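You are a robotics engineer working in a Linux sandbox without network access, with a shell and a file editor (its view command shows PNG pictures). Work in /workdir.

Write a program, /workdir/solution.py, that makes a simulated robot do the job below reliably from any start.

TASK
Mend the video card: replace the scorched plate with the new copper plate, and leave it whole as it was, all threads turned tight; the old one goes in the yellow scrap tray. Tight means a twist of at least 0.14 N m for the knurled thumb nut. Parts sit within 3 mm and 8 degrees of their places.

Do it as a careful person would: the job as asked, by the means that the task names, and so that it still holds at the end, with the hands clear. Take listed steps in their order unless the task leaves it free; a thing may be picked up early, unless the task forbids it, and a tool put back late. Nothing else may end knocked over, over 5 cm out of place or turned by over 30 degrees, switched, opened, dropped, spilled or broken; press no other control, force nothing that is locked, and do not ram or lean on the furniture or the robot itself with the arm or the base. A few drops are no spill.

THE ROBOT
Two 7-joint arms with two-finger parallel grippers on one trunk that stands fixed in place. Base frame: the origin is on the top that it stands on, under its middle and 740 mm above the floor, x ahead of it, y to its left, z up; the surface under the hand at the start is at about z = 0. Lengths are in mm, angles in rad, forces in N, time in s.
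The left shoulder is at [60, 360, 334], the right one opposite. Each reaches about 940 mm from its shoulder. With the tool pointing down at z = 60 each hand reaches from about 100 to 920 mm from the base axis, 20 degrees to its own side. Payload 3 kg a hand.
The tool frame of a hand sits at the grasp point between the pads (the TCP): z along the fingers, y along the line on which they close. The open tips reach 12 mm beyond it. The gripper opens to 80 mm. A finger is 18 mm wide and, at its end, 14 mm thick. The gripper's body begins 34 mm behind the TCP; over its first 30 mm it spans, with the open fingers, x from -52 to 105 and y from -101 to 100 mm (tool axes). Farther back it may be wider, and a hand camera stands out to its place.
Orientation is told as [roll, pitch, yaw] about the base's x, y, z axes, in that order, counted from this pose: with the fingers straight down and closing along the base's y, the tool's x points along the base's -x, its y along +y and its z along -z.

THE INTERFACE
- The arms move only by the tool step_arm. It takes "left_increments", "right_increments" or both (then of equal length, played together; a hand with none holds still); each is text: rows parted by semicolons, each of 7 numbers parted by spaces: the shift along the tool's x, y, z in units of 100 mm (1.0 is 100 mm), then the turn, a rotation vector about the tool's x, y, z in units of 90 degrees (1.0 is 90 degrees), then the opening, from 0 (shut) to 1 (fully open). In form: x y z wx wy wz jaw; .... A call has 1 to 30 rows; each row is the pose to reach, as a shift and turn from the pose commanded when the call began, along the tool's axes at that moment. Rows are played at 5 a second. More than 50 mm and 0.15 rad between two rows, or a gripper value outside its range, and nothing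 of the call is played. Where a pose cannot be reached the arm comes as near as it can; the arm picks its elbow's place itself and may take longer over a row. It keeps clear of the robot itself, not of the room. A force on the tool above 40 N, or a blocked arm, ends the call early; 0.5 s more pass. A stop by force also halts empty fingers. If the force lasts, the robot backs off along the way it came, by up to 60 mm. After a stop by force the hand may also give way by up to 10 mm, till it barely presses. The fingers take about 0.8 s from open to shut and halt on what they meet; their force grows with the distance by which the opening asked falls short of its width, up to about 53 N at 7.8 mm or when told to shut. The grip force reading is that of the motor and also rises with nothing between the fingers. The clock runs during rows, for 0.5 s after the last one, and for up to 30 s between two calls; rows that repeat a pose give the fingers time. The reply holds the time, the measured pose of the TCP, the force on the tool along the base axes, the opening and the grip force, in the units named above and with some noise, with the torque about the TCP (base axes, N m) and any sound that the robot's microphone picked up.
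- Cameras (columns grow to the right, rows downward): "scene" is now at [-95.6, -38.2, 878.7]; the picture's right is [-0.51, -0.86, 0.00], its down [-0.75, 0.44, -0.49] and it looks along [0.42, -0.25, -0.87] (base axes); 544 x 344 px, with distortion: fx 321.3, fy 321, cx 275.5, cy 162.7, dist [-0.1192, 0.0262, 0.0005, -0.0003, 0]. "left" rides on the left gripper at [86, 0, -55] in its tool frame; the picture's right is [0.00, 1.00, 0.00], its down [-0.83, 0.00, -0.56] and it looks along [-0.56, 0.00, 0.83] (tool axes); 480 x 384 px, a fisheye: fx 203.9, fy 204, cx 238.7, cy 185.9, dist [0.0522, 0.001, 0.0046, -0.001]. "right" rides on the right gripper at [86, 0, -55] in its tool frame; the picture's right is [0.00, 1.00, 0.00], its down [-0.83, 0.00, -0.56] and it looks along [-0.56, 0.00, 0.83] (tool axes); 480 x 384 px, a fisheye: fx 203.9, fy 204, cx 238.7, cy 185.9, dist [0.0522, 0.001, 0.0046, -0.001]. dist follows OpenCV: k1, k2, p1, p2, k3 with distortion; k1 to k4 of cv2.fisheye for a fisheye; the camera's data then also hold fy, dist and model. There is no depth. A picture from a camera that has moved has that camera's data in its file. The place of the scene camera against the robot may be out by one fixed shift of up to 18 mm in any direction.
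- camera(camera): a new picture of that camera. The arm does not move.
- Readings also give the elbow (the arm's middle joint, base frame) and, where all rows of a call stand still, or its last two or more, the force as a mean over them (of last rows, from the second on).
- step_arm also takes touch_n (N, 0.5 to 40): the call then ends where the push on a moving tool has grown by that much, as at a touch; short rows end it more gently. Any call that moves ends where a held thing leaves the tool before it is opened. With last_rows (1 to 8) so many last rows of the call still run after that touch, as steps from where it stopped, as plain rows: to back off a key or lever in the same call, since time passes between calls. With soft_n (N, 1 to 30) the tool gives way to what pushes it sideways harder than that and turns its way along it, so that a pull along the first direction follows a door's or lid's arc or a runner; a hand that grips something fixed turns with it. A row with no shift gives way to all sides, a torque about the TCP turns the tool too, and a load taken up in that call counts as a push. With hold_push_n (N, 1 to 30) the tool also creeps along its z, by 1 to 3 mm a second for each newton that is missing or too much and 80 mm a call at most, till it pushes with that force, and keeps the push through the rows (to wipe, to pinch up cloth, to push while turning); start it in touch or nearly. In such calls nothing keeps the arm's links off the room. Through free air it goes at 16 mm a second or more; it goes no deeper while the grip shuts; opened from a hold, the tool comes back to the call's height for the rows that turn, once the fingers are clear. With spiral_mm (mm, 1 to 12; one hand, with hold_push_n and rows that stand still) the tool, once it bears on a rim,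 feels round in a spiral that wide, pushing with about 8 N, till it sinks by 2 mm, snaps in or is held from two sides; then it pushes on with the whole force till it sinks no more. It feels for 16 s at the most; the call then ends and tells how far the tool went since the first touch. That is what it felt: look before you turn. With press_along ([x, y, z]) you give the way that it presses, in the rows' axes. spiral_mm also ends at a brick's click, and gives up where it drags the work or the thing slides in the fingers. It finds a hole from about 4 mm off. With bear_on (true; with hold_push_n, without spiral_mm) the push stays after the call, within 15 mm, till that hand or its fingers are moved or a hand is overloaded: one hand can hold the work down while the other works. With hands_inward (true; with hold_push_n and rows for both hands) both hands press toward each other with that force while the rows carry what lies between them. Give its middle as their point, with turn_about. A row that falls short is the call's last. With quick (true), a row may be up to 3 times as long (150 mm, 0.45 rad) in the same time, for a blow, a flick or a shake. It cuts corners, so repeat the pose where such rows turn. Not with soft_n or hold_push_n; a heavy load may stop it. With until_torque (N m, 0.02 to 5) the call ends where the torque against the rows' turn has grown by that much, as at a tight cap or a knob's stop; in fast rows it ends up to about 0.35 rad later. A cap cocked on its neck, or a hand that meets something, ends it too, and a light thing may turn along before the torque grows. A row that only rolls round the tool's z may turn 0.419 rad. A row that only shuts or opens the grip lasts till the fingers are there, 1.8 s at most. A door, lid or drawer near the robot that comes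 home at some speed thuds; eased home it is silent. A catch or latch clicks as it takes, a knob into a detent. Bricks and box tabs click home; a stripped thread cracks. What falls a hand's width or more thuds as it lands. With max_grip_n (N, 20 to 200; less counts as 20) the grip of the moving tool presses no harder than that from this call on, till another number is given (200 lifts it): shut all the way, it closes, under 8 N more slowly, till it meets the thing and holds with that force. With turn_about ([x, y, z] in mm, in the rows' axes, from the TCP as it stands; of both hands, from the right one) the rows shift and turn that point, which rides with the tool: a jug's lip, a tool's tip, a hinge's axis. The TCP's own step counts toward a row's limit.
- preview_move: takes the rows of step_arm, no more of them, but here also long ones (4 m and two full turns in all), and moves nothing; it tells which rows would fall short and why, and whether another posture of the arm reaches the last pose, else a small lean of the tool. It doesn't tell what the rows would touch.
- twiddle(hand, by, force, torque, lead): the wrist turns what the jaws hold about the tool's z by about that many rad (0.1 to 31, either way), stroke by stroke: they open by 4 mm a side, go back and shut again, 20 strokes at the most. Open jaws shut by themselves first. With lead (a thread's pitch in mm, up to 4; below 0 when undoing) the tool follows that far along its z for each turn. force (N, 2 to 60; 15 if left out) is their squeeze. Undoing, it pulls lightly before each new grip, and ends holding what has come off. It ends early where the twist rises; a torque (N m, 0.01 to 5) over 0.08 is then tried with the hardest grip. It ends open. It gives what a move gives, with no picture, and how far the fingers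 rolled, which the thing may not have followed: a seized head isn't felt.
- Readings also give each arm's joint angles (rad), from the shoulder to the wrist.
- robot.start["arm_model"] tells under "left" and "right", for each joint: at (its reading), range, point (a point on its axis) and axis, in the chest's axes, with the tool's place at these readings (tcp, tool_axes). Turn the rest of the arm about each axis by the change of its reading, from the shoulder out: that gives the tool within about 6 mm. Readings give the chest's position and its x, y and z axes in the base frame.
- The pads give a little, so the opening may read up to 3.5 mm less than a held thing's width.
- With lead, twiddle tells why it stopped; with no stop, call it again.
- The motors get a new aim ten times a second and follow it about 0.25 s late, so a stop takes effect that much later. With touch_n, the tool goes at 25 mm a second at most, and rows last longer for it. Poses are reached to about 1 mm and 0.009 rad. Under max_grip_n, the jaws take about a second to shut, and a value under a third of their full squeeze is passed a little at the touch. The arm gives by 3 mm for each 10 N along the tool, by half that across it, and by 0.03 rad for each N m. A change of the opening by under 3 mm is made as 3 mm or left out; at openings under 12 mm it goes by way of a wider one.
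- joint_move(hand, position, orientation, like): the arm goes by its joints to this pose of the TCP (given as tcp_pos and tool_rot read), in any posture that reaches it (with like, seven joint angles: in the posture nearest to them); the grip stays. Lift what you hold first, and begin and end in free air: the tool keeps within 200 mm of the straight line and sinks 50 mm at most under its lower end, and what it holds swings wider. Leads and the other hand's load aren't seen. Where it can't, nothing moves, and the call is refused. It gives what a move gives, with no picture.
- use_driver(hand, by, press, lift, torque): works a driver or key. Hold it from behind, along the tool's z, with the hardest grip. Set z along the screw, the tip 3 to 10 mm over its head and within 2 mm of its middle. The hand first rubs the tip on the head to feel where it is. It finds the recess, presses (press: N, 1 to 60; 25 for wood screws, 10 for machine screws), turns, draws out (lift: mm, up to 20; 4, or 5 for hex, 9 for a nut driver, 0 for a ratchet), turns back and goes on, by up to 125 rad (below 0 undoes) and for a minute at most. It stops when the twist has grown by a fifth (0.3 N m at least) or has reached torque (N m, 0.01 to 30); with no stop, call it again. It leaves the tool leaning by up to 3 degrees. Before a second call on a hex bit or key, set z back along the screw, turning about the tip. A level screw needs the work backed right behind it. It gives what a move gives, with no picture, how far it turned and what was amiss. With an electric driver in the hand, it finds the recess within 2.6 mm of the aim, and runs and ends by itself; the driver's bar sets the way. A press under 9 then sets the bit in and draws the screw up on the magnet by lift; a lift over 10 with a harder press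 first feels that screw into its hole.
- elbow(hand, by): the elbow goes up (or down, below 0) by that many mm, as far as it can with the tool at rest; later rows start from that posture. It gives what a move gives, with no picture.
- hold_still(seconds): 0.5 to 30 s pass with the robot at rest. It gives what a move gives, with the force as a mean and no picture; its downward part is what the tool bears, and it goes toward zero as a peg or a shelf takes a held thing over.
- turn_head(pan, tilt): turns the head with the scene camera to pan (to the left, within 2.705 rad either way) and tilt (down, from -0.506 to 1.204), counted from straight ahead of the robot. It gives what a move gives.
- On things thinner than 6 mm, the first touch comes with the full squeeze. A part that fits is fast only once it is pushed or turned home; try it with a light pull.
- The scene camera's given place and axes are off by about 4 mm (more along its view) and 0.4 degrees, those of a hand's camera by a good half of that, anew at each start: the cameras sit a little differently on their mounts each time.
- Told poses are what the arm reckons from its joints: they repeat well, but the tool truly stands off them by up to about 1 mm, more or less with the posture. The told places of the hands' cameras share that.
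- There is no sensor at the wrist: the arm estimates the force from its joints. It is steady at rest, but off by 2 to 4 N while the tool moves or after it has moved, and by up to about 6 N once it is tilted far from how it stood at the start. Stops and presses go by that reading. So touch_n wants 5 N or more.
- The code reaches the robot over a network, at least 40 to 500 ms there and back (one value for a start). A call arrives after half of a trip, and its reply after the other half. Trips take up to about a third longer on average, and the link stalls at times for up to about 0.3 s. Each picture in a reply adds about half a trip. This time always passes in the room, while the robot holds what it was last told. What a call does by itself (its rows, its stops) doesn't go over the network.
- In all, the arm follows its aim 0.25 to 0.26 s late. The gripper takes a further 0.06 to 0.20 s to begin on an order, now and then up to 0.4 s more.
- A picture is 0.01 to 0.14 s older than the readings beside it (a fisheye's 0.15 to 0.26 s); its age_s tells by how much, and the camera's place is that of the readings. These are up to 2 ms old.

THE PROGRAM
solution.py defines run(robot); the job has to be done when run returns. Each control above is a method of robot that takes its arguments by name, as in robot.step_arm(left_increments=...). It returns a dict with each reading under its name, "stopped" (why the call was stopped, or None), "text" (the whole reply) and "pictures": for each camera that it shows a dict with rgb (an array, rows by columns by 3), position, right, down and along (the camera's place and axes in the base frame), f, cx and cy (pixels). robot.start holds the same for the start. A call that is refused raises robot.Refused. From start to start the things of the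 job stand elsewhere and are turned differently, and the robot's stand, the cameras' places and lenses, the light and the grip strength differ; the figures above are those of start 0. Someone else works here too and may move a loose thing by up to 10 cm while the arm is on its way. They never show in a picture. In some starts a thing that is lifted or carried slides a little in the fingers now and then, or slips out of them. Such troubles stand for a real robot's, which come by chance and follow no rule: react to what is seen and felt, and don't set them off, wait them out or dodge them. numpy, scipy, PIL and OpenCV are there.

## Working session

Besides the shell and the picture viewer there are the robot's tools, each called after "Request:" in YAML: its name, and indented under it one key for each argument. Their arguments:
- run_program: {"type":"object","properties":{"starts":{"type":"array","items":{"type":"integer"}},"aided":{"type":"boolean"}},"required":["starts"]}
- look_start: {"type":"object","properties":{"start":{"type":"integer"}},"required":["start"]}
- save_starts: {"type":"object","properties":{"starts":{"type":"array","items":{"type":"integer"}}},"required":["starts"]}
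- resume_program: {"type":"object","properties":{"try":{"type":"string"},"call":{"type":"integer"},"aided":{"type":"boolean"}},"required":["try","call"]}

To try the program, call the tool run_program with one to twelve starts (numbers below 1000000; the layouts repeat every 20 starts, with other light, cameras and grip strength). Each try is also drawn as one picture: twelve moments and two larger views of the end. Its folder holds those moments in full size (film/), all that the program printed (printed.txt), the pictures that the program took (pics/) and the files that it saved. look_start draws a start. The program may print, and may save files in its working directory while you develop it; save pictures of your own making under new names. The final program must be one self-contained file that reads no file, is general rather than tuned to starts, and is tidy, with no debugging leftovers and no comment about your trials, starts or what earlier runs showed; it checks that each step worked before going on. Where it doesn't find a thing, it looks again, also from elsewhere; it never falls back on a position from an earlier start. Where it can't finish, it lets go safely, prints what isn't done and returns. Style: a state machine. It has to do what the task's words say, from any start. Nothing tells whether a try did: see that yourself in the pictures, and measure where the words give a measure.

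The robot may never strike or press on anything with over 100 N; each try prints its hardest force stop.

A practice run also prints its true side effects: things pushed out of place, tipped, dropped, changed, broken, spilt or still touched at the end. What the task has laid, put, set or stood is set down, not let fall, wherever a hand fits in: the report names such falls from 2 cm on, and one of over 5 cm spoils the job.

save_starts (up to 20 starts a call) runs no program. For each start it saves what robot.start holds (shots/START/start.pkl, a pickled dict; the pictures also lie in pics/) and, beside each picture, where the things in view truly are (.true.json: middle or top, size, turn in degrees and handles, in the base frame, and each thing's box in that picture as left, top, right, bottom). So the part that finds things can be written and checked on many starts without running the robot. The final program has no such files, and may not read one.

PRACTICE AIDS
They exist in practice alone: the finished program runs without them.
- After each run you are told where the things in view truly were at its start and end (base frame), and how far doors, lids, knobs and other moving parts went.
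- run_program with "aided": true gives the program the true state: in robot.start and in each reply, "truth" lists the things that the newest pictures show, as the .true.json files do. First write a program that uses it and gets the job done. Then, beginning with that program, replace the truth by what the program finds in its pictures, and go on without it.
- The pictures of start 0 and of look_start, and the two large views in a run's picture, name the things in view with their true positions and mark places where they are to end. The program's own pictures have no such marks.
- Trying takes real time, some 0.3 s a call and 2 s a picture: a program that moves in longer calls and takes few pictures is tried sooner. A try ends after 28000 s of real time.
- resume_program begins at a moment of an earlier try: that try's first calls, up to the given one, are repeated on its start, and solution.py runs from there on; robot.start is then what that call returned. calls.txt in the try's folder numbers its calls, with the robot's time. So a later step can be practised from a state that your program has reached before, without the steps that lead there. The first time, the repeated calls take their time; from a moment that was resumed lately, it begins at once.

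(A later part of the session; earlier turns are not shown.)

```bash
cd /workdir; wc -l src/*; cat src/10_geometry.py src/20_kinematics.py
```

```text
  108 src/10_geometry.py
  149 src/20_kinematics.py
  221 src/30_planner.py
  178 src/40_arm.py
  256 src/50_vision.py
  207 src/55_things.py
  267 src/60_handling.py
  421 src/70_job.py
 1807 total
"""Mends a video card: swaps the scorched plate under its cooler for the new copper plate.

Lengths are in mm, angles in rad, forces in N. A pose is a 4 x 4 matrix in the base frame.
"""
import contextlib
import copy
import dataclasses
import enum
import itertools
import math

import cv2
import numpy as np
from scipy.sparse.csgraph import dijkstra
from scipy.spatial.transform import Rotation

# ----------------------------------------------------------------------------- geometry

FINGERS_DOWN = np.diag([-1.0, 1.0, -1.0, 1.0])
inv = np.linalg.inv
norm = np.linalg.norm


def wrap(angle, period=2 * math.pi):
    return (angle + period / 2) % period - period / 2


def pose(position=(0, 0, 0), turn=(0, 0, 0)):
    matrix = np.eye(4)
    matrix[:3, :3] = Rotation.from_rotvec(np.asarray(turn, float)).as_matrix()
    matrix[:3, 3] = position
    return matrix


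def level(x, y, z=0.0, yaw=0.0):
    return pose((x, y, z), (0, 0, yaw))


def shifted(matrix, x=0.0, y=0.0, z=0.0):
    return level(x, y, z) @ matrix


def at_height(matrix, z):
    return shifted(matrix, z=z - matrix[2, 3])


def yaw_of(matrix):
    return math.atan2(matrix[1, 0], matrix[0, 0])


def tilt_of(matrix):
    return math.acos(min(1.0, abs(matrix[2, 2])))


def turn_of(matrix):
    return Rotation.from_matrix(matrix[:3, :3]).as_rotvec()


def carry(matrix, points):
    """Points given in the frame of a pose, in the frame that the pose is given in."""
    return np.asarray(points, float) @ matrix[:3, :3].T + matrix[:3, 3]


def carry_each(matrices, points):
    return np.array([carry(matrix, points) for matrix in matrices])


def gap(a, b):
    """Distance and angle between two poses."""
    between = inv(a) @ b
    return norm(between[:3, 3]), norm(turn_of(between))


def blend(a, b, share):
    between = inv(a) @ b
    return a @ pose(between[:3, 3] * share, turn_of(between) * share)


def densify(path, step, turn_step):
    """The poses after the first along a path, no more than a step apart."""
    poses = []
    for a, b in zip(path, path[1:]):
        distance, angle = gap(a, b)
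        count = max(1, math.ceil(distance / step - 1e-6), math.ceil(angle / turn_step - 1e-6))
        poses += [blend(a, b, i / count) for i in range(1, count + 1)]
    return poses


def grid(xs, ys, z=0.0):
    return np.stack(np.broadcast_arrays(*np.meshgrid(xs, ys), z), -1)


class Box:
    """A solid block, given by the pose of the middle of its top and its size."""

    def __init__(self, top, size):
        self.half = np.array(size, float) / 2
        self.to_box = inv(top @ level(0, 0, -self.half[2]))
        self.top = top[2, 3] + np.abs(top[2, :2]) @ self.half[:2]

    def distance(self, points):
        beyond = np.abs(carry(self.to_box, points)) - self.half
        return norm(np.maximum(beyond, 0), axis=-1) + np.minimum(beyond.max(-1), 0)

    def ground_distance(self, points):
        return norm(np.maximum(np.abs(carry(self.to_box, points)[..., :2]) - self.half[:2], 0), axis=-1)


# ----------------------------------------------------------------------------- the robot's shape

SIDE = {'right': 1.0, 'left': -1.0}
JOINT_OFFSETS = [(0, 0, 0), (0, 0, -1), (0, 316, 1), (82.5, 0, 1), (-82.5, 384, -1), (0, 0, 1), (88, 0, 1)]
JOINT_SIGNS = np.array([1, 1, 1, -1, 1, -1, 1])
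TOOL_LENGTH = 207.0
JOINT_LOW = np.array([-2.862, -1.728, -2.862, 0.105, -2.862, -0.576, -3.648])
JOINT_HIGH = np.array([2.862, 1.728, 2.862, 3.037, 2.862, 3.124, 2.077])

# Balls (x, y, z, radius) that cover each link in its own frame; the last frame is the tool's.
LINK_BALLS = [
    [(0, -80, 0, 58), (0, -30, 0, 60), (0, -10, -60, 58), (0, 0, -120, 58), (0, 0, -170, 58)],
    [(0, 0, 30, 60), (0, 0, 80, 58), (0, -60, 15, 58), (0, -120, 0, 58), (0, -170, 0, 58)],
    [(0, 0, -60, 55), (0, 0, -100, 58), (40, 25, -35, 55), (82, 60, 0, 55), (82, 20, 0, 55)],
    [(0, 0, 20, 55), (0, 0, 60, 55), (-40, 35, 25, 55), (-82, 95, 0, 58), (-82, 60, 0, 55)],
    [(0, 0, -220, 58), (0, 45, -180, 48), (0, 75, -135, 35), (0, 85, -95, 35), (0, 90, -55, 38),
     (0, 55, 0, 50), (0, 80, 0, 50)],
    [(0, 0, 0, 50), (0, 0, -15, 48), (45, 15, 0, 50), (88, 35, 0, 48), (88, -10, 0, 48)],
    [],
    [(0, 0, -130, 46), (87, 0, -63, 22), (70, 0, -90, 18), (45, 0, -115, 22)]
    + [(0, y, z, 31) for y in (-72, -36, 0, 36, 72) for z in (-82, -65)],
]
BALL_LINK = np.array([link for link, balls in enumerate(LINK_BALLS) for _ in balls])
BALL_CENTRE = np.array([ball[:3] for balls in LINK_BALLS for ball in balls], float)
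BALL_RADIUS = np.array([ball[3] for balls in LINK_BALLS for ball in balls], float)


def other(hand):
    return 'left' if hand == 'right' else 'right'


def shoulder(hand):
    return np.array([60.0, -360.0 * SIDE[hand], 334.0])


def about_z(angle):
    cos, sin = np.cos(angle), np.sin(angle)
    matrix = np.zeros(np.shape(angle) + (3, 3))
    matrix[..., 0, 0], matrix[..., 0, 1], matrix[..., 1, 0], matrix[..., 1, 1] = cos, -sin, sin, cos
    matrix[..., 2, 2] = 1
    return matrix


def about_x(quarters):
    return np.array([[1.0, 0, 0], [0, 1 - abs(quarters), -quarters], [0, quarters, 1 - abs(quarters)]])


def mirrored(hand, matrix):
    """The left arm is the right one's mirror image: turns a pose of the one into that of the other."""
    mirror = np.diag([1.0, SIDE[hand], 1.0, 1.0])
    return mirror @ matrix @ mirror


def link_frames(joints):
    """Origins and axes of the right arm's seven links and its tool, for any array of postures."""
    angles = np.asarray(joints, float) * JOINT_SIGNS + [0, 0, 0, 0, 0, math.pi, math.pi]
    origin = np.broadcast_to(shoulder('right'), angles.shape[:-1] + (3,))
    rotation = np.eye(3)
    origins, rotations = [], []
    for index, (across, along, quarters) in enumerate(JOINT_OFFSETS):
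        origin = origin + rotation @ np.array([across, -along * quarters, 0.0])
        rotation = rotation @ about_x(quarters) @ about_z(angles[..., index])
        origins.append(origin)
        rotations.append(rotation)
    origins.append(origin + rotation[..., 2] * TOOL_LENGTH)
    return np.stack(origins, -2), np.stack(rotations + [rotation], -3)


def tool_pose(hand, joints):
    origins, rotations = link_frames(joints)
    matrix = level(*origins[-1])
    matrix[:3, :3] = rotations[-1]
    return mirrored(hand, matrix)


def arm_shape(hand, joints, load=np.zeros((1, 3))):
    """The centres of an arm's balls, the places of points in its tool's frame, and the downward part of its z."""
    origins, rotations = link_frames(joints)
    side = (1, SIDE[hand], 1)
    balls = origins[..., BALL_LINK, :] + (rotations[..., BALL_LINK, :, :] * BALL_CENTRE[:, None, :]).sum(-1)
    points = origins[..., -1:, :] + (load * side) @ np.swapaxes(rotations[..., -1, :, :], -1, -2)
    return balls * side, points * side, -rotations[..., -1, 2, 2]


def postures_at(hand, tool, wrist_step=0.04):
    """The arm's postures that give a tool pose, swept over the last joint's range."""
    tool = mirrored(hand, tool)
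    q7 = np.arange(JOINT_LOW[6], JOINT_HIGH[6], wrist_step)
    wrist = tool[:3, :3] @ about_z(-q7 - math.pi) @ about_x(-1)
    wrist_point = tool[:3, 3] - tool[:3, 2] * TOOL_LENGTH - 88 * wrist[..., 0]
    back = np.einsum('nij,ni->nj', wrist, shoulder('right') - wrist_point)
    upper, fore = math.hypot(316, 82.5), math.hypot(384, 82.5)
    cosine = (upper ** 2 + fore ** 2 - (back * back).sum(-1)) / (2 * upper * fore)
    q4 = math.pi + math.atan2(82.5, 316) + math.atan2(82.5, 384) - np.arccos(np.clip(cosine, -1, 1))
    across = 82.5 - 82.5 * np.cos(q4) + 316 * np.sin(q4)
    along = -384 - 316 * np.cos(q4) - 82.5 * np.sin(q4)
    sine = back[:, 2] / across
    exists = (np.abs(cosine) < 1) & (np.abs(sine) < 1)
    first = np.arcsin(np.clip(sine, -1, 1))
    found = []
    for q5 in (first, wrap(math.pi - first)):
        q6 = np.arctan2(along, across * np.cos(q5)) - np.arctan2(back[:, 1], back[:, 0])
        rest = wrist @ about_z(-q6) @ about_x(-1) @ about_z(-q5) @ about_x(1) @ about_z(q4) @ about_x(-1)
        q2 = np.arccos(np.clip(rest[:, 2, 2], -1, 1))
        for sign in (1, -1):
            q1 = np.arctan2(sign * rest[:, 1, 2], sign * rest[:, 0, 2])
            q3 = np.arctan2(sign * rest[:, 2, 1], -sign * rest[:, 2, 0])
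            bend = wrap(math.pi - q6 - 1.27) + 1.27
            found.append(np.stack([q1, sign * q2, q3, q4, q5, bend, q7], -1)[exists])
    found = np.concatenate(found)
    return found[((found > JOINT_LOW) & (found < JOINT_HIGH)).all(-1)]


def least_motion(jacobian, error):
    square = np.swapaxes(jacobian, 1, 2) @ jacobian + 1e-5 * np.eye(6)
    return (jacobian @ np.linalg.solve(square, error[..., None]))[..., 0]


def follow(hand, postures, tools):
    """How postures go on along close tool poses with the least joint motion; nan where they can't."""
    joints = np.array(postures, float)
    course = np.full((len(joints), len(tools), 7), np.nan)
    alive = np.arange(len(joints))
    for index, tool in enumerate(mirrored(hand, np.array(tools))):
        moving = alive
        for _ in range(12):
            now = joints[moving]
            origins, rotations = link_frames(now)
            twist = tool[:3, :3] @ np.swapaxes(rotations[:, -1], 1, 2)
            turn = (twist[:, [2, 0, 1], [1, 2, 0]] - twist[:, [1, 2, 0], [2, 0, 1]]) / 2
            error = np.concatenate([(tool[:3, 3] - origins[:, -1]) / 1000, turn], -1)
            axes = rotations[:, :7, :, 2] * JOINT_SIGNS[:, None]
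            jacobian = np.concatenate([np.cross(axes, origins[:, -1:] - origins[:, :7]) / 1000, axes], -1)
            step = least_motion(jacobian, error)
            stuck = ((now <= JOINT_LOW) & (step < 0)) | ((now >= JOINT_HIGH) & (step > 0))
            if stuck.any():
                step = least_motion(jacobian * ~stuck[..., None], error)
            size = np.abs(step).max(-1)
            joints[moving] = np.clip(now + step / np.maximum(size / 0.2, 1)[:, None], JOINT_LOW, JOINT_HIGH)
            moving = moving[(size > 0.05) | (norm(error, axis=-1) > 0.02)]
            if not len(moving):
                break
        alive = np.setdiff1d(alive, moving)
        if not len(alive):
            break
        course[alive, index] = joints[alive]
    return course
```

```bash
cd /workdir; cat src/30_planner.py
```

```text
# ----------------------------------------------------------------------------- keeping clear

BASE_KEEP_OUT = 94.0
MAST_BAR = Box(level(-16, 0, 104), (178, 54, 18))
BASE_FEET = [Box(level(-30, y, 80), (130, 150, 80)) for y in (-360, 360)]
NEAR_BALLS, FAR_BALLS, MOVING_BALLS, HAND_BALLS = BALL_LINK <= 2, BALL_LINK >= 4, BALL_LINK >= 2, BALL_LINK == 7
SELF_PAIRS = (BALL_LINK[NEAR_BALLS, None] < 2) | (BALL_LINK[FAR_BALLS] > 4)
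SELF_GAPS = BALL_RADIUS[NEAR_BALLS, None] + BALL_RADIUS[FAR_BALLS] + np.choose(BALL_LINK[FAR_BALLS] - 4, (24, 11, 0, 19))
UNSEEN_HEIGHT = 285.0
WORK_RADIUS = 470.0
TRAVEL_HEIGHT = 115.0
TRAVEL_TILT = 0.75
AMPLE_SLACK = 16.0
WRIST_ROOM = 206.0
COLUMN_ROOM = 235.0
JOINT_WEIGHTS = np.array([1, 1, 1, 1, 0.7, 0.7, 0.25])


def distances(a, b):
    square = (a * a).sum(-1)[..., :, None] + (b * b).sum(-1)[..., None, :] - 2 * a @ np.swapaxes(b, -1, -2)
    return np.sqrt(np.maximum(square, 0))


def mast_distance(points):
    x, y, z = np.moveaxis(points, -1, 0)
    radius = np.hypot(x, y)
    foot = np.hypot(np.maximum(radius - 50, 0), np.maximum(z - 48, 0))
    neck = np.hypot(np.maximum(radius - 40, 0), np.maximum(z - 120, 0))
    pole = np.hypot(x + 0.22 * np.maximum(z - 100, 0), y) - 28
    return np.minimum(np.minimum(foot, neck), np.minimum(pole, MAST_BAR.distance(points)))


def raised(hand, tool, rise):
    """A tool's pose lifted. Near the arm's own column it moves out once it is clear, and leans to give the wrist room."""
    away = (tool[:3, 3] - shoulder(hand)) * (1, 1, 0)
    top = shifted(tool, *away[:2] / norm(away) * np.clip(min(rise - 35, COLUMN_ROOM - norm(away)), 0, None), rise)
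    out = (carry(top, (0, 0, -TOOL_LENGTH)) - shoulder(hand)) * (1, 1, 0)
    lean = min(min(rise, top[2, 3] - 70) / 100, (WRIST_ROOM - norm(out)) / TOOL_LENGTH)
    return pose(top[:3, 3], max(lean, 0.0) * np.cross((0, 0, 1), out) / norm(out)) @ level(*-top[:3, 3]) @ top


def way_up(hand, tool):
    """Poses from a tool's up to the height of travel."""
    rise = max(TRAVEL_HEIGHT - tool[2, 3], 35)
    return [raised(hand, tool, rise * share) for share in (0, 0.3, 0.62, 1)]


class Room:
    """What the arms keep clear of: the robot itself, the table and the things seen on it.

    Away from the place of work, and everywhere until that has been seen, they stay high.
    """

    def __init__(self):
        self.work = None
        self.tall = []
        self.low = {}
        self.joints = {}
        self.load = np.zeros((0, 3))
        self.passed = {hand: np.zeros((0, 7)) for hand in SIDE}

    def tall_slack(self, balls, radius):
        """By how many mm balls are clear of the robot's fixed parts and the tall things, beyond the margins."""
        parts = [mast_distance(balls) - 7]
        for side in SIDE:
            column = norm(balls[..., :2] - shoulder(side)[:2], axis=-1) - BASE_KEEP_OUT
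            parts.append(np.maximum(column, balls[..., 2] - 190))
        parts += [foot.distance(balls) - 20 for foot in BASE_FEET]
        parts += [solid.distance(balls) - 8 for solid in self.tall]
        return (np.minimum.reduce(parts) - radius).min(-1)

    def fixed_slack(self, balls, radius):
        """The same for all that doesn't move."""
        underside = balls[..., 2] - radius
        seen = -1000.0 if self.work is None else WORK_RADIUS - norm(balls[..., :2] - self.work, axis=-1) - radius
        parts = [np.maximum(underside - UNSEEN_HEIGHT, seen), 4 * (underside - 12)]
        parts += [5 * (solid.distance(balls) - radius) for solid in self.low.values()]
        return np.minimum(np.minimum.reduce(parts).min(-1), self.tall_slack(balls, radius))

    def hand_slack(self, tools):
        return self.fixed_slack(carry_each(tools, BALL_CENTRE[HAND_BALLS]), BALL_RADIUS[HAND_BALLS])

    def slack(self, hand, joints, travelling=False):
        """By how many mm postures are clear of everything, beyond the margins."""
        joints = np.asarray(joints, float)
        balls, held, down = arm_shape(hand, np.nan_to_num(joints), np.vstack([(0, 0, 0), self.load]))
        moving, radius = balls[..., MOVING_BALLS, :], BALL_RADIUS[MOVING_BALLS]
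        own = distances(balls[..., NEAR_BALLS, :], balls[..., FAR_BALLS, :]) - SELF_GAPS
        partner = arm_shape(other(hand), self.joints[other(hand)])[0]
        ends = np.sort(200 * np.minimum(joints - JOINT_LOW, JOINT_HIGH - joints) - 8, -1)
        parts = [
            ends[..., 0] if travelling else np.maximum(ends[..., 0], np.minimum(ends[..., 1] - 10, 9)),
            100 * (joints[..., 3] - 0.5),
            own[..., SELF_PAIRS].min(-1),
            ((distances(moving, partner) - BALL_RADIUS).min(-1) - radius - 25).min(-1),
            self.fixed_slack(moving, radius),
        ]
        if travelling:
            tcp = held[..., 0, :]
            parts += [self.fixed_slack(held, np.r_[20.0, np.zeros(len(self.load))]), 3 * (tcp[..., 2] - TRAVEL_HEIGHT + 12)]
            parts += [300 * (down - math.cos(TRAVEL_TILT))] + [solid.distance(tcp) - 55 for solid in self.tall]
        return np.where(np.isnan(joints).any(-1), -1000.0, np.minimum.reduce(parts))

    def slack_along(self, hand, postures, tools):
        return self.slack(hand, follow(hand, postures, tools)).min(-1)

    def starts_for(self, hand, tools, most=24):
        """Postures at the first of close tool poses that can follow the rest, with their least slack."""
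        postures = postures_at(hand, tools[0])
        postures = postures[np.abs(postures[:, 2]) < 2.3]
        slack = self.slack(hand, postures, travelling=True)
        postures, slack = postures[slack > 0], slack[slack > 0]
        keep = np.unique(np.linspace(0, len(postures) - 1, min(most, len(postures))).astype(int))
        postures, slack = postures[keep], slack[keep]
        if len(postures) and len(tools) > 1:
            slack = np.minimum(slack, self.slack_along(hand, postures, tools[1:]))
        return postures[slack > 0], slack[slack > 0]

    def plans(self, hand, options, wanted, from_here=False):
        """The best of the (cost, path, detail) options, which come cheapest first, as (posture, path, detail)."""
        joints, found, effort = self.joints[hand], [], 0
        least = -4.0 if from_here else 0.0
        for cost, path, detail in options:
            better = sum(merit > AMPLE_SLACK - cost - 3 for _, merit, *_ in found)
            if better >= wanted or effort > (25 if better else 60 if found else 120):
                break
            tools = densify(path, 30, 0.3)
            if self.hand_slack(tools or path).min() <= least:
                continue
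            effort += 1
            if from_here:
                postures, slack = joints[None], self.slack_along(hand, [joints], tools)
            else:
                postures, slack = self.starts_for(hand, path[:1] + tools)
            if len(slack) and slack.max() > least:
                merit = np.minimum(slack, AMPLE_SLACK) + 0.02 * np.minimum(slack, 60) - cost
                score = merit - 1.5 * np.abs(postures - joints) @ JOINT_WEIGHTS
                found.append((score.max(), merit.max(), postures[score.argmax()], path, detail))
        return [item[2:] for item in sorted(found, key=lambda item: -item[0])]

    def can_stand(self, hand, tool):
        return self.hand_slack([tool])[0] > 0 and (self.slack(hand, postures_at(hand, tool, 0.08)) > 0).any()

    def can_reach(self, hand, path):
        """Whether the arm can follow a path that begins at the height of travel."""
        return self.hand_slack(path).min() > 0 and len(self.starts_for(hand, path[:1] + densify(path, 30, 0.3))[0]) > 0

    def free_between(self, hand, a, b):
        span = np.abs(b - a).max()
        share = np.linspace(0, 1, 3 + int(span / 0.04))
        slack = self.slack(hand, a + share[:, None] * (b - a), travelling=True)
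        near_ends = np.minimum(min(slack[0] - 2, 0) + 40 * span * share,
                               min(slack[-1] - 2, 0) + 40 * span * (1 - share))
        return (slack >= np.minimum(near_ends, 15)).all()

    def waypoints(self, hand, start, goal, seed):
        """Free postures round two ends and between them, the more and the farther out the higher the seed."""
        chance = np.random.default_rng(seed)
        ends = [tool_pose(hand, start), tool_pose(hand, goal)]
        ways = [(0, 0, 1)] + [(math.cos(yaw), math.sin(yaw), 0.3) for yaw in np.arange(8) * math.pi / 4 + seed]
        groups = [(3, follow(hand, [end], [shifted(tool, *30 * i * np.array(way)) for i in range(1, 9)])[0, 1::2])
                  for end, tool in zip((start, goal), ends) for way in ways]
        for end in (start, goal):
            groups += [(12, end + chance.normal(0, spread, (150, 7))) for spread in (0.1, 0.25)]
        between = []
        for share in chance.random(80 + 80 * seed):
            position = ends[0][:3, 3] + share * (ends[1] - ends[0])[:3, 3] + chance.normal(0, 140 + 40 * seed, 3)
            position[2] = max(position[2], TRAVEL_HEIGHT + 50 * chance.random())
            tool = pose(position, chance.normal(0, (0.25, 0.25, 0))) @ level(0, 0, 0, 7 * chance.random()) @ FINGERS_DOWN
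            between.append(postures_at(hand, tool, 0.1))
        between = chance.permutation(np.concatenate(between))[:1200 + 1200 * seed]
        between[:, 6] = start[6] + chance.uniform(-0.2, 1.2, len(between)) * (goal - start)[6]
        between[:, 6] += chance.normal(0, 0.4 + 0.3 * seed, len(between))
        groups.append((220 + 120 * seed, between))
        return np.concatenate([group[self.slack(hand, group, travelling=True) > 16][:count] for count, group in groups])

    def route(self, hand, start, goal, seed=0):
        """Postures that lead from one to another by straight joint moves, or None."""
        if seed == 0 and self.free_between(hand, start, goal):
            return [goal]
        passed = self.passed[hand][-60:]
        passed = passed[self.slack(hand, passed, travelling=True) > 16]
        nodes = np.vstack([start, goal, passed, self.waypoints(hand, start, goal, seed)])
        length = norm((nodes[:, None] - nodes) * JOINT_WEIGHTS, axis=-1)
        cost = length + 0.3 * length ** 2 + 0.3
        cost[0, 1] = 0
        free = set()
        for _ in range(600):
            before = dijkstra(cost, indices=0, return_predecessors=True)[1]
            if before[1] < 0:
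                return None
            chain = [1]
            while chain[0] != 0:
                chain.insert(0, before[chain[0]])
            edges = [edge for edge in zip(chain, chain[1:]) if edge not in free]
            for i, j in edges:
                if self.free_between(hand, nodes[i], nodes[j]):
                    free.add((i, j))
                else:
                    cost[i, j] = cost[j, i] = 0
            if free.issuperset(edges):
                self.passed[hand] = np.unique(np.vstack([passed, nodes[chain]]), axis=0)
                return list(nodes[chain[1:]])
        return None

    def height_under(self, points, margin):
        """The top of the highest low thing near each point."""
        tops = [np.where(solid.ground_distance(points) < margin, solid.top, 0.0) for solid in self.low.values()]
        return np.maximum.reduce(tops + [np.zeros(points.shape[:-1])])

    def skim(self, path, underside):
        """A path's poses, each set as low as lets points of the tool's frame pass over the things on the table."""
        tools = path[:1] + densify(path, 20, 0.2)
        points = carry_each(tools, underside)
        lifts = (np.maximum(self.height_under(points, 30) + 11, 38) - points[..., 2]).max(-1)
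        heights = np.array([tool[2, 3] for tool in tools]) + lifts
        steps = np.arange(len(tools))
        heights = (heights - 15 * np.abs(steps[:, None] - steps)).max(-1)
        return [at_height(tool, z) for tool, z in zip(tools, heights)]
```

```bash
cd /workdir; cat src/40_arm.py
```

```text
# ----------------------------------------------------------------------------- moving an arm

REST = np.array([-1.2, -0.15, 0.0, 1.9, 0.0, 1.8, -0.8])
ROLL_STEP = 0.4
TURN_STEP = 0.14
HOP = 0.4
FULL_GRIP = 200


class Trouble(Exception):
    """A step did not work out; the job looks again and tries anew."""


class NoWay(Trouble):
    """The arm can't get to where it is needed."""


class Bumped(Trouble):
    """The arm has met something on a way that seemed free."""


def rows_text(start, rows):
    """(pose, opening) rows as the robot takes them, with turns that count on past a half turn."""
    lines, before = [], np.zeros(3)
    for tool, jaw in rows:
        step = inv(start) @ tool
        turn = turn_of(step)
        axis = turn / max(norm(turn), 1e-9)
        before = min((turn, turn - 2 * math.pi * axis), key=lambda choice: norm(choice - before))
        lines.append(' '.join('%.5f' % value for value in (*step[:3, 3] / 100, *before / (math.pi / 2), jaw)))
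    return '; '.join(lines)


def rolled(tool, angle, rise=0.0):
    """Close poses that turn the tool clockwise about the upright through its grasp point while it rises."""
    axis, step = (np.array([0.0, 0.0, 1.0]), ROLL_STEP) if tilt_of(tool) < 0.05 else (-tool[2, :3], TURN_STEP)
    count = math.ceil(abs(angle) / step)
    return [shifted(tool @ pose(turn=axis * angle * i / count), z=rise * i / count) for i in range(1, count + 1)]


class Arm:
    """One arm: its readings, the pose it was last told, its camera and its moves."""

    def __init__(self, robot, hand, room):
        self.robot, self.hand, self.room = robot, hand, room
        self.take(robot.start)
        self.aim = self.tool.copy()
        self.jaw = min(1.0, self.width / 80)
        self.lens_shift, self.calibrated = np.zeros(6), False
        self.whites = [white_of(robot.start['pictures'][hand])]

    def take(self, reply):
        def reading(name):
            return np.array(reply[f'{self.hand}_{name}'], float)

        self.stopped = reply['stopped']
        self.tool = pose(reading('tcp_pos'), Rotation.from_euler('xyz', reading('tool_rot')).as_rotvec()) @ FINGERS_DOWN
        self.force = reading('mean force' if f'{self.hand}_mean force' in reply else 'force')
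        self.twist = reading('moment')[2]
        self.width = float(reading('grip_width'))
        self.joints = self.room.joints[self.hand] = reading('joint angles')

    def look(self):
        picture = self.robot.camera(camera=self.hand)['pictures'][self.hand]
        if self.tool[2, 3] > UNSEEN_HEIGHT:
            self.whites.append(white_of(picture))
        return View(picture, self.lens_shift, self.tool, self.width, np.median(self.whites, 0))

    def play(self, rows, **options):
        """Plays (pose, opening) rows; tells whether the arm got to the last one."""
        for first in range(0, len(rows), 30):
            part = rows[first:first + 30]
            self.take(self.robot.step_arm(**{self.hand + '_increments': rows_text(self.aim, part)}, **options))
            self.aim, self.jaw = part[-1]
            distance, angle = gap(self.aim, self.tool)
            if self.stopped or distance > 6 or angle > 0.06:
                self.aim = self.tool.copy()
                return False
        return True

    def move(self, *path, speed=120.0, jaw=None, rest=0, **options):
        jaw = self.jaw if jaw is None else jaw
        tools = densify([self.aim, *path], speed / 5, TURN_STEP)
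        return self.play([(tool, jaw) for tool in tools + tools[-1:] * rest], **options)

    def set_jaw(self, width, **options):
        return self.play([(self.aim, min(1.0, width / 80))] * 3, **options)

    def settle(self, target, lever=10.0, close=0.35):
        """Corrects the aim till the tool stands at a pose that it is near, coming down on it each time."""
        for _ in range(5):
            miss = inv(self.tool) @ target
            ends = np.array([(-lever, 0, 0), (lever, 0, 0)])
            if norm((carry(miss, ends) - ends) * (1, 1, 0.6), axis=-1).max() < close:
                return
            aim = self.aim @ blend(np.eye(4), miss, 0.65)
            if not self.move(shifted(aim, z=4), aim, speed=40, rest=1):
                raise Trouble('the hand did not get to its place')

    def lower(self, depth, force=5.0, speed=15.0):
        """Goes straight down till it touches; tells whether it did."""
        self.move(shifted(self.aim, z=-depth), speed=speed, touch_n=force)
        return bool(self.stopped)

    def feel_round(self, radius, force=5.0):
        """Bears down and feels round in a spiral for the opening that the held thing fits."""
        down = self.aim[2, :3] * -1
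        self.play([(self.aim, self.jaw)] * 3, hold_push_n=force, spiral_mm=radius, press_along=down.tolist())
        self.aim = self.tool.copy()

    def hover(self, tool, rise, **options):
        """Goes up or down to a height over a pose."""
        now = self.aim[2, 3] - tool[2, 3]
        rises = np.linspace(now, rise, 2 + int(abs(rise - now) / 22))[1:]
        return self.move(*(raised(self.hand, tool, height) for height in rises), **options)

    def rise(self, height=TRAVEL_HEIGHT, **options):
        if self.aim[2, 3] < height - 1:
            self.hover(self.aim, height - self.aim[2, 3], **options)

    def can_follow(self, path):
        rows = densify([self.aim, *path], 400, 1.5)
        if len(rows) > 30:
            rows = rows[:3] + rows[3:-3:math.ceil((len(rows) - 6) / 24)] + rows[-3:]
        text = rows_text(self.aim, [(tool, self.jaw) for tool in rows])
        return 'would fall short' not in self.robot.preview_move(**{self.hand + '_increments': text})['text']

    def hop(self, joints):
        tool = tool_pose(self.hand, joints)
        angles = Rotation.from_matrix((tool @ FINGERS_DOWN)[:3, :3]).as_euler('xyz')
        try:
            self.take(self.robot.joint_move(hand=self.hand, position=tool[:3, 3].tolist(),
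                                            orientation=angles.tolist(), like=joints.tolist()))
        except self.robot.Refused:
            return False
        arrived = not self.stopped and gap(tool, self.tool)[0] < 6
        self.aim = tool if arrived else self.tool.copy()
        if self.stopped:
            raise Bumped('the arm met something on its way')
        return arrived and norm(np.subtract(*link_frames([joints, self.joints])[0]), axis=-1).max() < 35

    def travel(self, goal):
        """Goes to a posture through free air, in hops short enough to keep to the route; tells whether it got there."""
        for seed in range(3):
            route = self.room.route(self.hand, self.joints, goal, seed)
            if route is None:
                continue
            hops = []
            for a, b in zip([self.joints] + route, route):
                count = max(1, math.ceil(np.abs((b - a) * JOINT_WEIGHTS).max() / HOP))
                hops += [a + (b - a) * i / count for i in range(1, count + 1)]
            if all(self.hop(joints) for joints in hops):
                return True
        return False

    def stand_by(self):
        self.rise()
        return self.travel(REST)

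    def get_ready(self, options, wanted=6):
        """Travels to the start of the best (cost, path, detail) option that it can follow; gives the detail."""
        self.rise()
        plans = self.room.plans(self.hand, options, wanted)
        for _ in range(min(6, len(plans))):
            posture, path, detail = plans.pop(0)
            if self.travel(posture) and self.can_follow(path):
                return detail
            plans.sort(key=lambda plan: np.abs(plan[0] - posture).max() < 0.4)
        raise NoWay('the arm found no way')

    def way_on(self, options):
        """The detail of the best option that the arm can follow as it stands."""
        for _, path, detail in self.room.plans(self.hand, options, 3, from_here=True)[:8]:
            if self.can_follow(path):
                return detail
        raise NoWay('the arm found no way on')
```

```bash
cd /workdir; cat src/50_vision.py
```

```text
# ----------------------------------------------------------------------------- seeing

HAND_CAMERA = np.array([86.0, 0.0, -55.0])


class View:
    """A picture with its camera's model. A hand's view also knows the tool's pose and the opening.

    Its value is the brightness as a multiple of the picture's usual one.
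    """

    def __init__(self, picture, lens_shift=np.zeros(6), tool=None, width=80.0, white=np.ones(3)):
        self.told = level(*picture['position'])
        axes = np.array([picture['right'], picture['down'], picture['along']], float).T
        self.told[:3, :3] = Rotation.from_matrix(axes).as_matrix()
        self.focal = np.array([picture['f'], picture.get('fy', picture['f'])], float)
        self.centre = np.array([picture['cx'], picture['cy']], float)
        self.dist = np.array(picture['dist'], float)
        self.fisheye = picture['model'] == 'fisheye'
        self.tool, self.width = tool, width
        self.rgb = cv2.GaussianBlur(np.asarray(picture['rgb'] / white, np.float32), (0, 0), 0.7)
        self.hue, self.saturation, value = cv2.split(cv2.cvtColor(self.rgb, cv2.COLOR_RGB2HSV))
        self.value = value / np.median(value[value > 25])
        self.correct(lens_shift)

    def correct(self, lens_shift):
        self.camera = self.told @ pose(lens_shift[:3], lens_shift[3:])
        self.eye = self.camera[:3, 3]

    def bend(self, radius):
        """The lens's factor on an angle from the axis (fisheye) or on its tangent."""
        terms = self.dist if self.fisheye else self.dist[[0, 1, 4]]
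        return 1 + sum(k * radius ** (2 * i + 2) for i, k in enumerate(terms))

    def project(self, points):
        local = (np.asarray(points, float) - self.eye) @ self.camera[:3, :3]
        sideways = norm(local[..., :2], axis=-1, keepdims=True) + 1e-9
        angle = np.arctan2(sideways, local[..., 2:])
        radius = angle if self.fisheye else np.tan(np.minimum(angle, 1.0))
        return local[..., :2] / sideways * radius * self.bend(radius) * self.focal + self.centre

    def on_plane(self, pixels, z):
        flat = (np.asarray(pixels, float) - self.centre) / self.focal
        radius = bent = norm(flat, axis=-1, keepdims=True) + 1e-9
        for _ in range(10):
            radius = bent / self.bend(radius)
        angle = radius if self.fisheye else np.arctan(radius)
        ray = np.concatenate([flat / bent * np.sin(angle), np.cos(angle)], -1) @ self.camera[:3, :3].T
        return self.eye + ray * (self.eye[2] - z) / np.maximum(-ray[..., 2:], 0.02)

    def shows(self, points):
        """Which points lie in the picture and are not hidden by the camera's own hand."""
        pixels = self.project(points)
        shown = ((pixels > 3) & (pixels < np.array(self.rgb.shape[1::-1]) - 4)).all(-1)
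        if self.tool is None:
            return shown
        shown &= norm(pixels - self.centre, axis=-1) < 228
        ray = carry(inv(self.tool), points) - HAND_CAMERA
        shown &= ray[..., 2] > -0.37 * ray[..., 0]
        for x in (11, 0, -11):
            share = (x - HAND_CAMERA[0]) / np.minimum(ray[..., 0], -1e-6)
            y, z = np.abs(share * ray[..., 1]) - self.width / 2, HAND_CAMERA[2] + share * ray[..., 2]
            shown &= ~((share < 1.05) & (z < 15) & (y > -3) & (y < 26 - 0.6 * z))
        return shown

    def sample(self, image, pixels):
        grid = np.asarray(pixels, np.float32).reshape(-1, 2)
        rows = np.resize(grid, (len(grid) // 1024 + 1, 1024, 2))
        values = cv2.remap(np.asarray(image, np.float32), rows, None, cv2.INTER_LINEAR, borderMode=cv2.BORDER_REPLICATE)
        return values.reshape(-1, *image.shape[2:])[:len(grid)].reshape(np.shape(pixels)[:-1] + image.shape[2:])


def white_of(picture):
    """A hand camera's colour cast, from the white body of the hand at the bottom of its picture."""
    body = np.median(picture['rgb'][-40:-10, 150:330].reshape(-1, 3), 0) + 1.0
    return body / body.mean()


def colour_at(views, colour, points):
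    """For each view and point: 1 where it has the colour, 0 where not, nan where it isn't shown."""
    return np.array([np.where(view.shows(points), view.sample(colour(view), view.project(points)), np.nan)
                     for view in views])


def mean_of(values, axis=None, least=1):
    """The mean of what is known, and 0 where too little is."""
    known = np.isfinite(values).sum(axis)
    return np.where(known >= least, np.nansum(values, axis) / np.maximum(known, 1), 0.0)


def hue_within(view, middle, spread):
    return np.abs(wrap(view.hue - middle, 360)) < spread


def red(view):
    return hue_within(view, 2, 12) & (view.saturation > 0.36) & (view.value > 0.3)


def copper(view):
    return hue_within(view, 23, 8) & (view.saturation > 0.46) & (view.value > 0.55)


def brown(view):
    return hue_within(view, 22, 18) & (view.saturation > 0.15) & (view.value < 0.95)


def yellow(view):
    return hue_within(view, 42, 9) & (view.saturation > 0.6) & (view.value > 0.3)


def blue(view):
    return hue_within(view, 204, 20) & (view.saturation > 0.28) & (view.value > 0.2)


def wood(view):
    return hue_within(view, 39, 9) & (np.abs(view.saturation - 0.44) < 0.16) & (view.value > 0.6)


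def bare(view):
    return blue(view) | wood(view)


def pale(view):
    return (view.saturation < 0.22) & (view.value > 0.6)


def grey(view):
    return (view.saturation < 0.24) | (view.value < 0.35)


def paper(view):
    return (view.saturation < 0.27) * np.clip(view.value / 0.7, 0, 1) ** 2


def redness(view):
    return view.rgb[..., 0] - view.rgb[..., 1]


def warmth(view):
    return view.rgb[..., 0] - view.rgb[..., 2]


def yellowness(view):
    return (view.rgb[..., 0] + view.rgb[..., 1]) / 2 - 2 * view.rgb[..., 2]


def whiteness(view):
    return view.rgb.min(-1)


def darkness(view):
    return -view.rgb.max(-1)


def any_colour(view):
    return view.rgb


def rectangle(length, width, spacing):
    """Points round a rectangle, its corners left out, with their outward normals."""
    rim = []
    for normal, reach, span in (((1, 0), length, width), ((-1, 0), length, width),
                                ((0, 1), width, length), ((0, -1), width, length)):
        for along in np.linspace(-span / 2, span / 2, round(span / spacing) + 2)[1:-1]:
            rim.append((normal[0] * reach / 2 + normal[1] * along, normal[1] * reach / 2 + normal[0] * along, *normal))
    return np.array(rim)


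def circle(x, radius, count, outward=1):
    angles = (np.arange(count) + 0.5) * 2 * math.pi / count
    cos, sin = np.cos(angles), np.sin(angles)
    return np.stack([x + radius * cos, radius * sin, outward * cos, outward * sin], -1)


def wall(rim, top, foot):
    """Outline rows (x, y, normal x, normal y, top, foot) of an upright wall."""
    return np.column_stack([rim, np.tile([top, foot], (len(rim), 1))])


def outline_seen(kind, place, view):
    """A thing's outline as a view sees it: a wall that faces the camera ends at its foot, and its top hides what's behind."""
    eye, outline = carry(inv(place), view.eye), kind.outline
    facing = ((eye[:2] - outline[:, :2]) * outline[:, 2:4]).sum(-1) > 0
    points = np.column_stack([outline[:, :2], np.where(facing, outline[:, 5], outline[:, 4])])
    normals = np.column_stack([outline[:, 2:4], np.zeros(len(outline))])
    at_top = points + (eye - points) * (points[:, 2:] / (points[:, 2:] - eye[2]))
    hidden = (points[:, 2] < 0) & (np.abs(at_top[:, :2]) < np.array(kind.face) / 2).all(-1)
    shown = view.shows(carry(place, np.nan_to_num(points))) & ~np.isnan(points[:, 2]) & ~hidden
    return points[shown], normals[shown]


def find_edges(view, image, place, points, normals, reach):
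    """Where a grey image falls off across an outline, or a coloured one changes: pixels, normals and strengths."""
    pixels = view.project(carry(place, points))
    along = view.project(carry(place, points + 0.1 * np.cross(normals, (0, 0, 1)))) - pixels
    across = along[:, ::-1] * (1, -1) / (norm(along, axis=-1, keepdims=True) + 1e-9)
    outward = view.project(carry(place, points + 0.1 * normals)) - pixels
    across *= np.where((across * outward).sum(-1, keepdims=True) < 0, -1, 1)
    width = np.clip(reach * view.focal[0] / norm(carry(place, points) - view.eye, axis=-1), 2, 30)[:, None]
    steps = np.arange(-math.ceil(width.max()) - 1.5, math.ceil(width.max()) + 2, 0.5)
    line = pixels[:, None] + steps[:, None] * across[:, None]
    profile = sum(view.sample(image, line + side * across[:, None, ::-1] * (1, -1)) for side in (-1, 0, 1)) / 3
    fall, steps = profile[:, :-4] - profile[:, 4:], steps[2:-2]
    if fall.ndim == 3:
        fall = norm(fall, axis=-1) / 2
    best = np.clip((fall * np.exp(-(steps / width) ** 2 / 2) * (np.abs(steps) <= width)).argmax(1), 1, len(steps) - 2)
    before, peak, after = (fall[np.arange(len(best)), best + i] for i in (-1, 0, 1))
    offset = steps[best] + 0.5 * np.clip((after - before) / np.maximum(4 * peak - 2 * before - 2 * after, 1e-3), -1, 1)
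    return pixels + offset[:, None] * across, across, peak


LYING_FLAT = (30, 30, 1e-3, 1e-5, 1e-5, 0.5)
ANY_POSE = (30, 30, 30, 0.3, 0.3, 0.5)
LENS_SPREAD = (3, 3, 3, 0.005, 0.005, 0.005)


def fit_outline(views, kind, channel, start, spread=LYING_FLAT, reach=8.0, frame=None, calibrate=False):
    """Moves a thing's outline onto the edges in views. Gives its pose and the share of it that lies on edges.

    The spread tells how freely it shifts and turns, in its own frame or in the given one.
    With calibrate, the views' camera is corrected as well, and the correction is given third.
    """
    images = [channel(view) for view in views]
    spread = np.array(tuple(spread) + (LENS_SPREAD if calibrate else ()), float)
    change, frame = np.zeros(len(spread)), start if frame is None else frame

    def placed(values):
        for view in views if calibrate else ():
            view.correct(values[6:])
        return frame @ pose(values[:3], values[3:6]) @ inv(frame) @ start

    def misses(values):
        trial = placed(values)
        return np.concatenate([((view.project(carry(trial, points)) - pixels) * across).sum(-1)
                               for view, points, pixels, across, _ in found])

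    for window in (reach, reach, reach / 2, reach / 4, 1.0, 0.7):
        place, found = placed(change), []
        for view, image in zip(views, images):
            points, normals = outline_seen(kind, place, view)
            if len(points) >= 0.2 * len(kind.outline):
                found.append((view, points, *find_edges(view, image, place, points, normals, window)))
        if not found:
            return place, 0.0, change[6:]
        strength = np.concatenate([item[4] for item in found])
        trust = np.clip(strength / max(12.0, 0.6 * np.median(strength)), 0, 1) ** 2
        miss = misses(change)
        slope = np.stack([misses(change + 1e-4 * unit) - miss for unit in np.eye(len(change))], -1) / 1e-4 * spread
        step = np.zeros(len(change))
        for scale in np.geomspace(max(0.6, window), 0.6, 6):
            weight = trust / (1 + ((miss + slope @ step) / scale) ** 2) ** 2 / scale ** 2
            step = -np.linalg.solve(slope.T * weight @ slope + np.eye(len(step)), slope.T * weight @ miss + change / spread)
        change = change + step * spread
    ranges = np.concatenate([norm(carry(place, points) - view.eye, axis=-1) / view.focal[0] for view, points, *_ in found])
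    on_edges = (np.abs(misses(change)) < np.maximum(1.0, 0.35 / ranges)) & (trust > 0.2)
    return placed(change), float(on_edges.mean()), change[6:]
```

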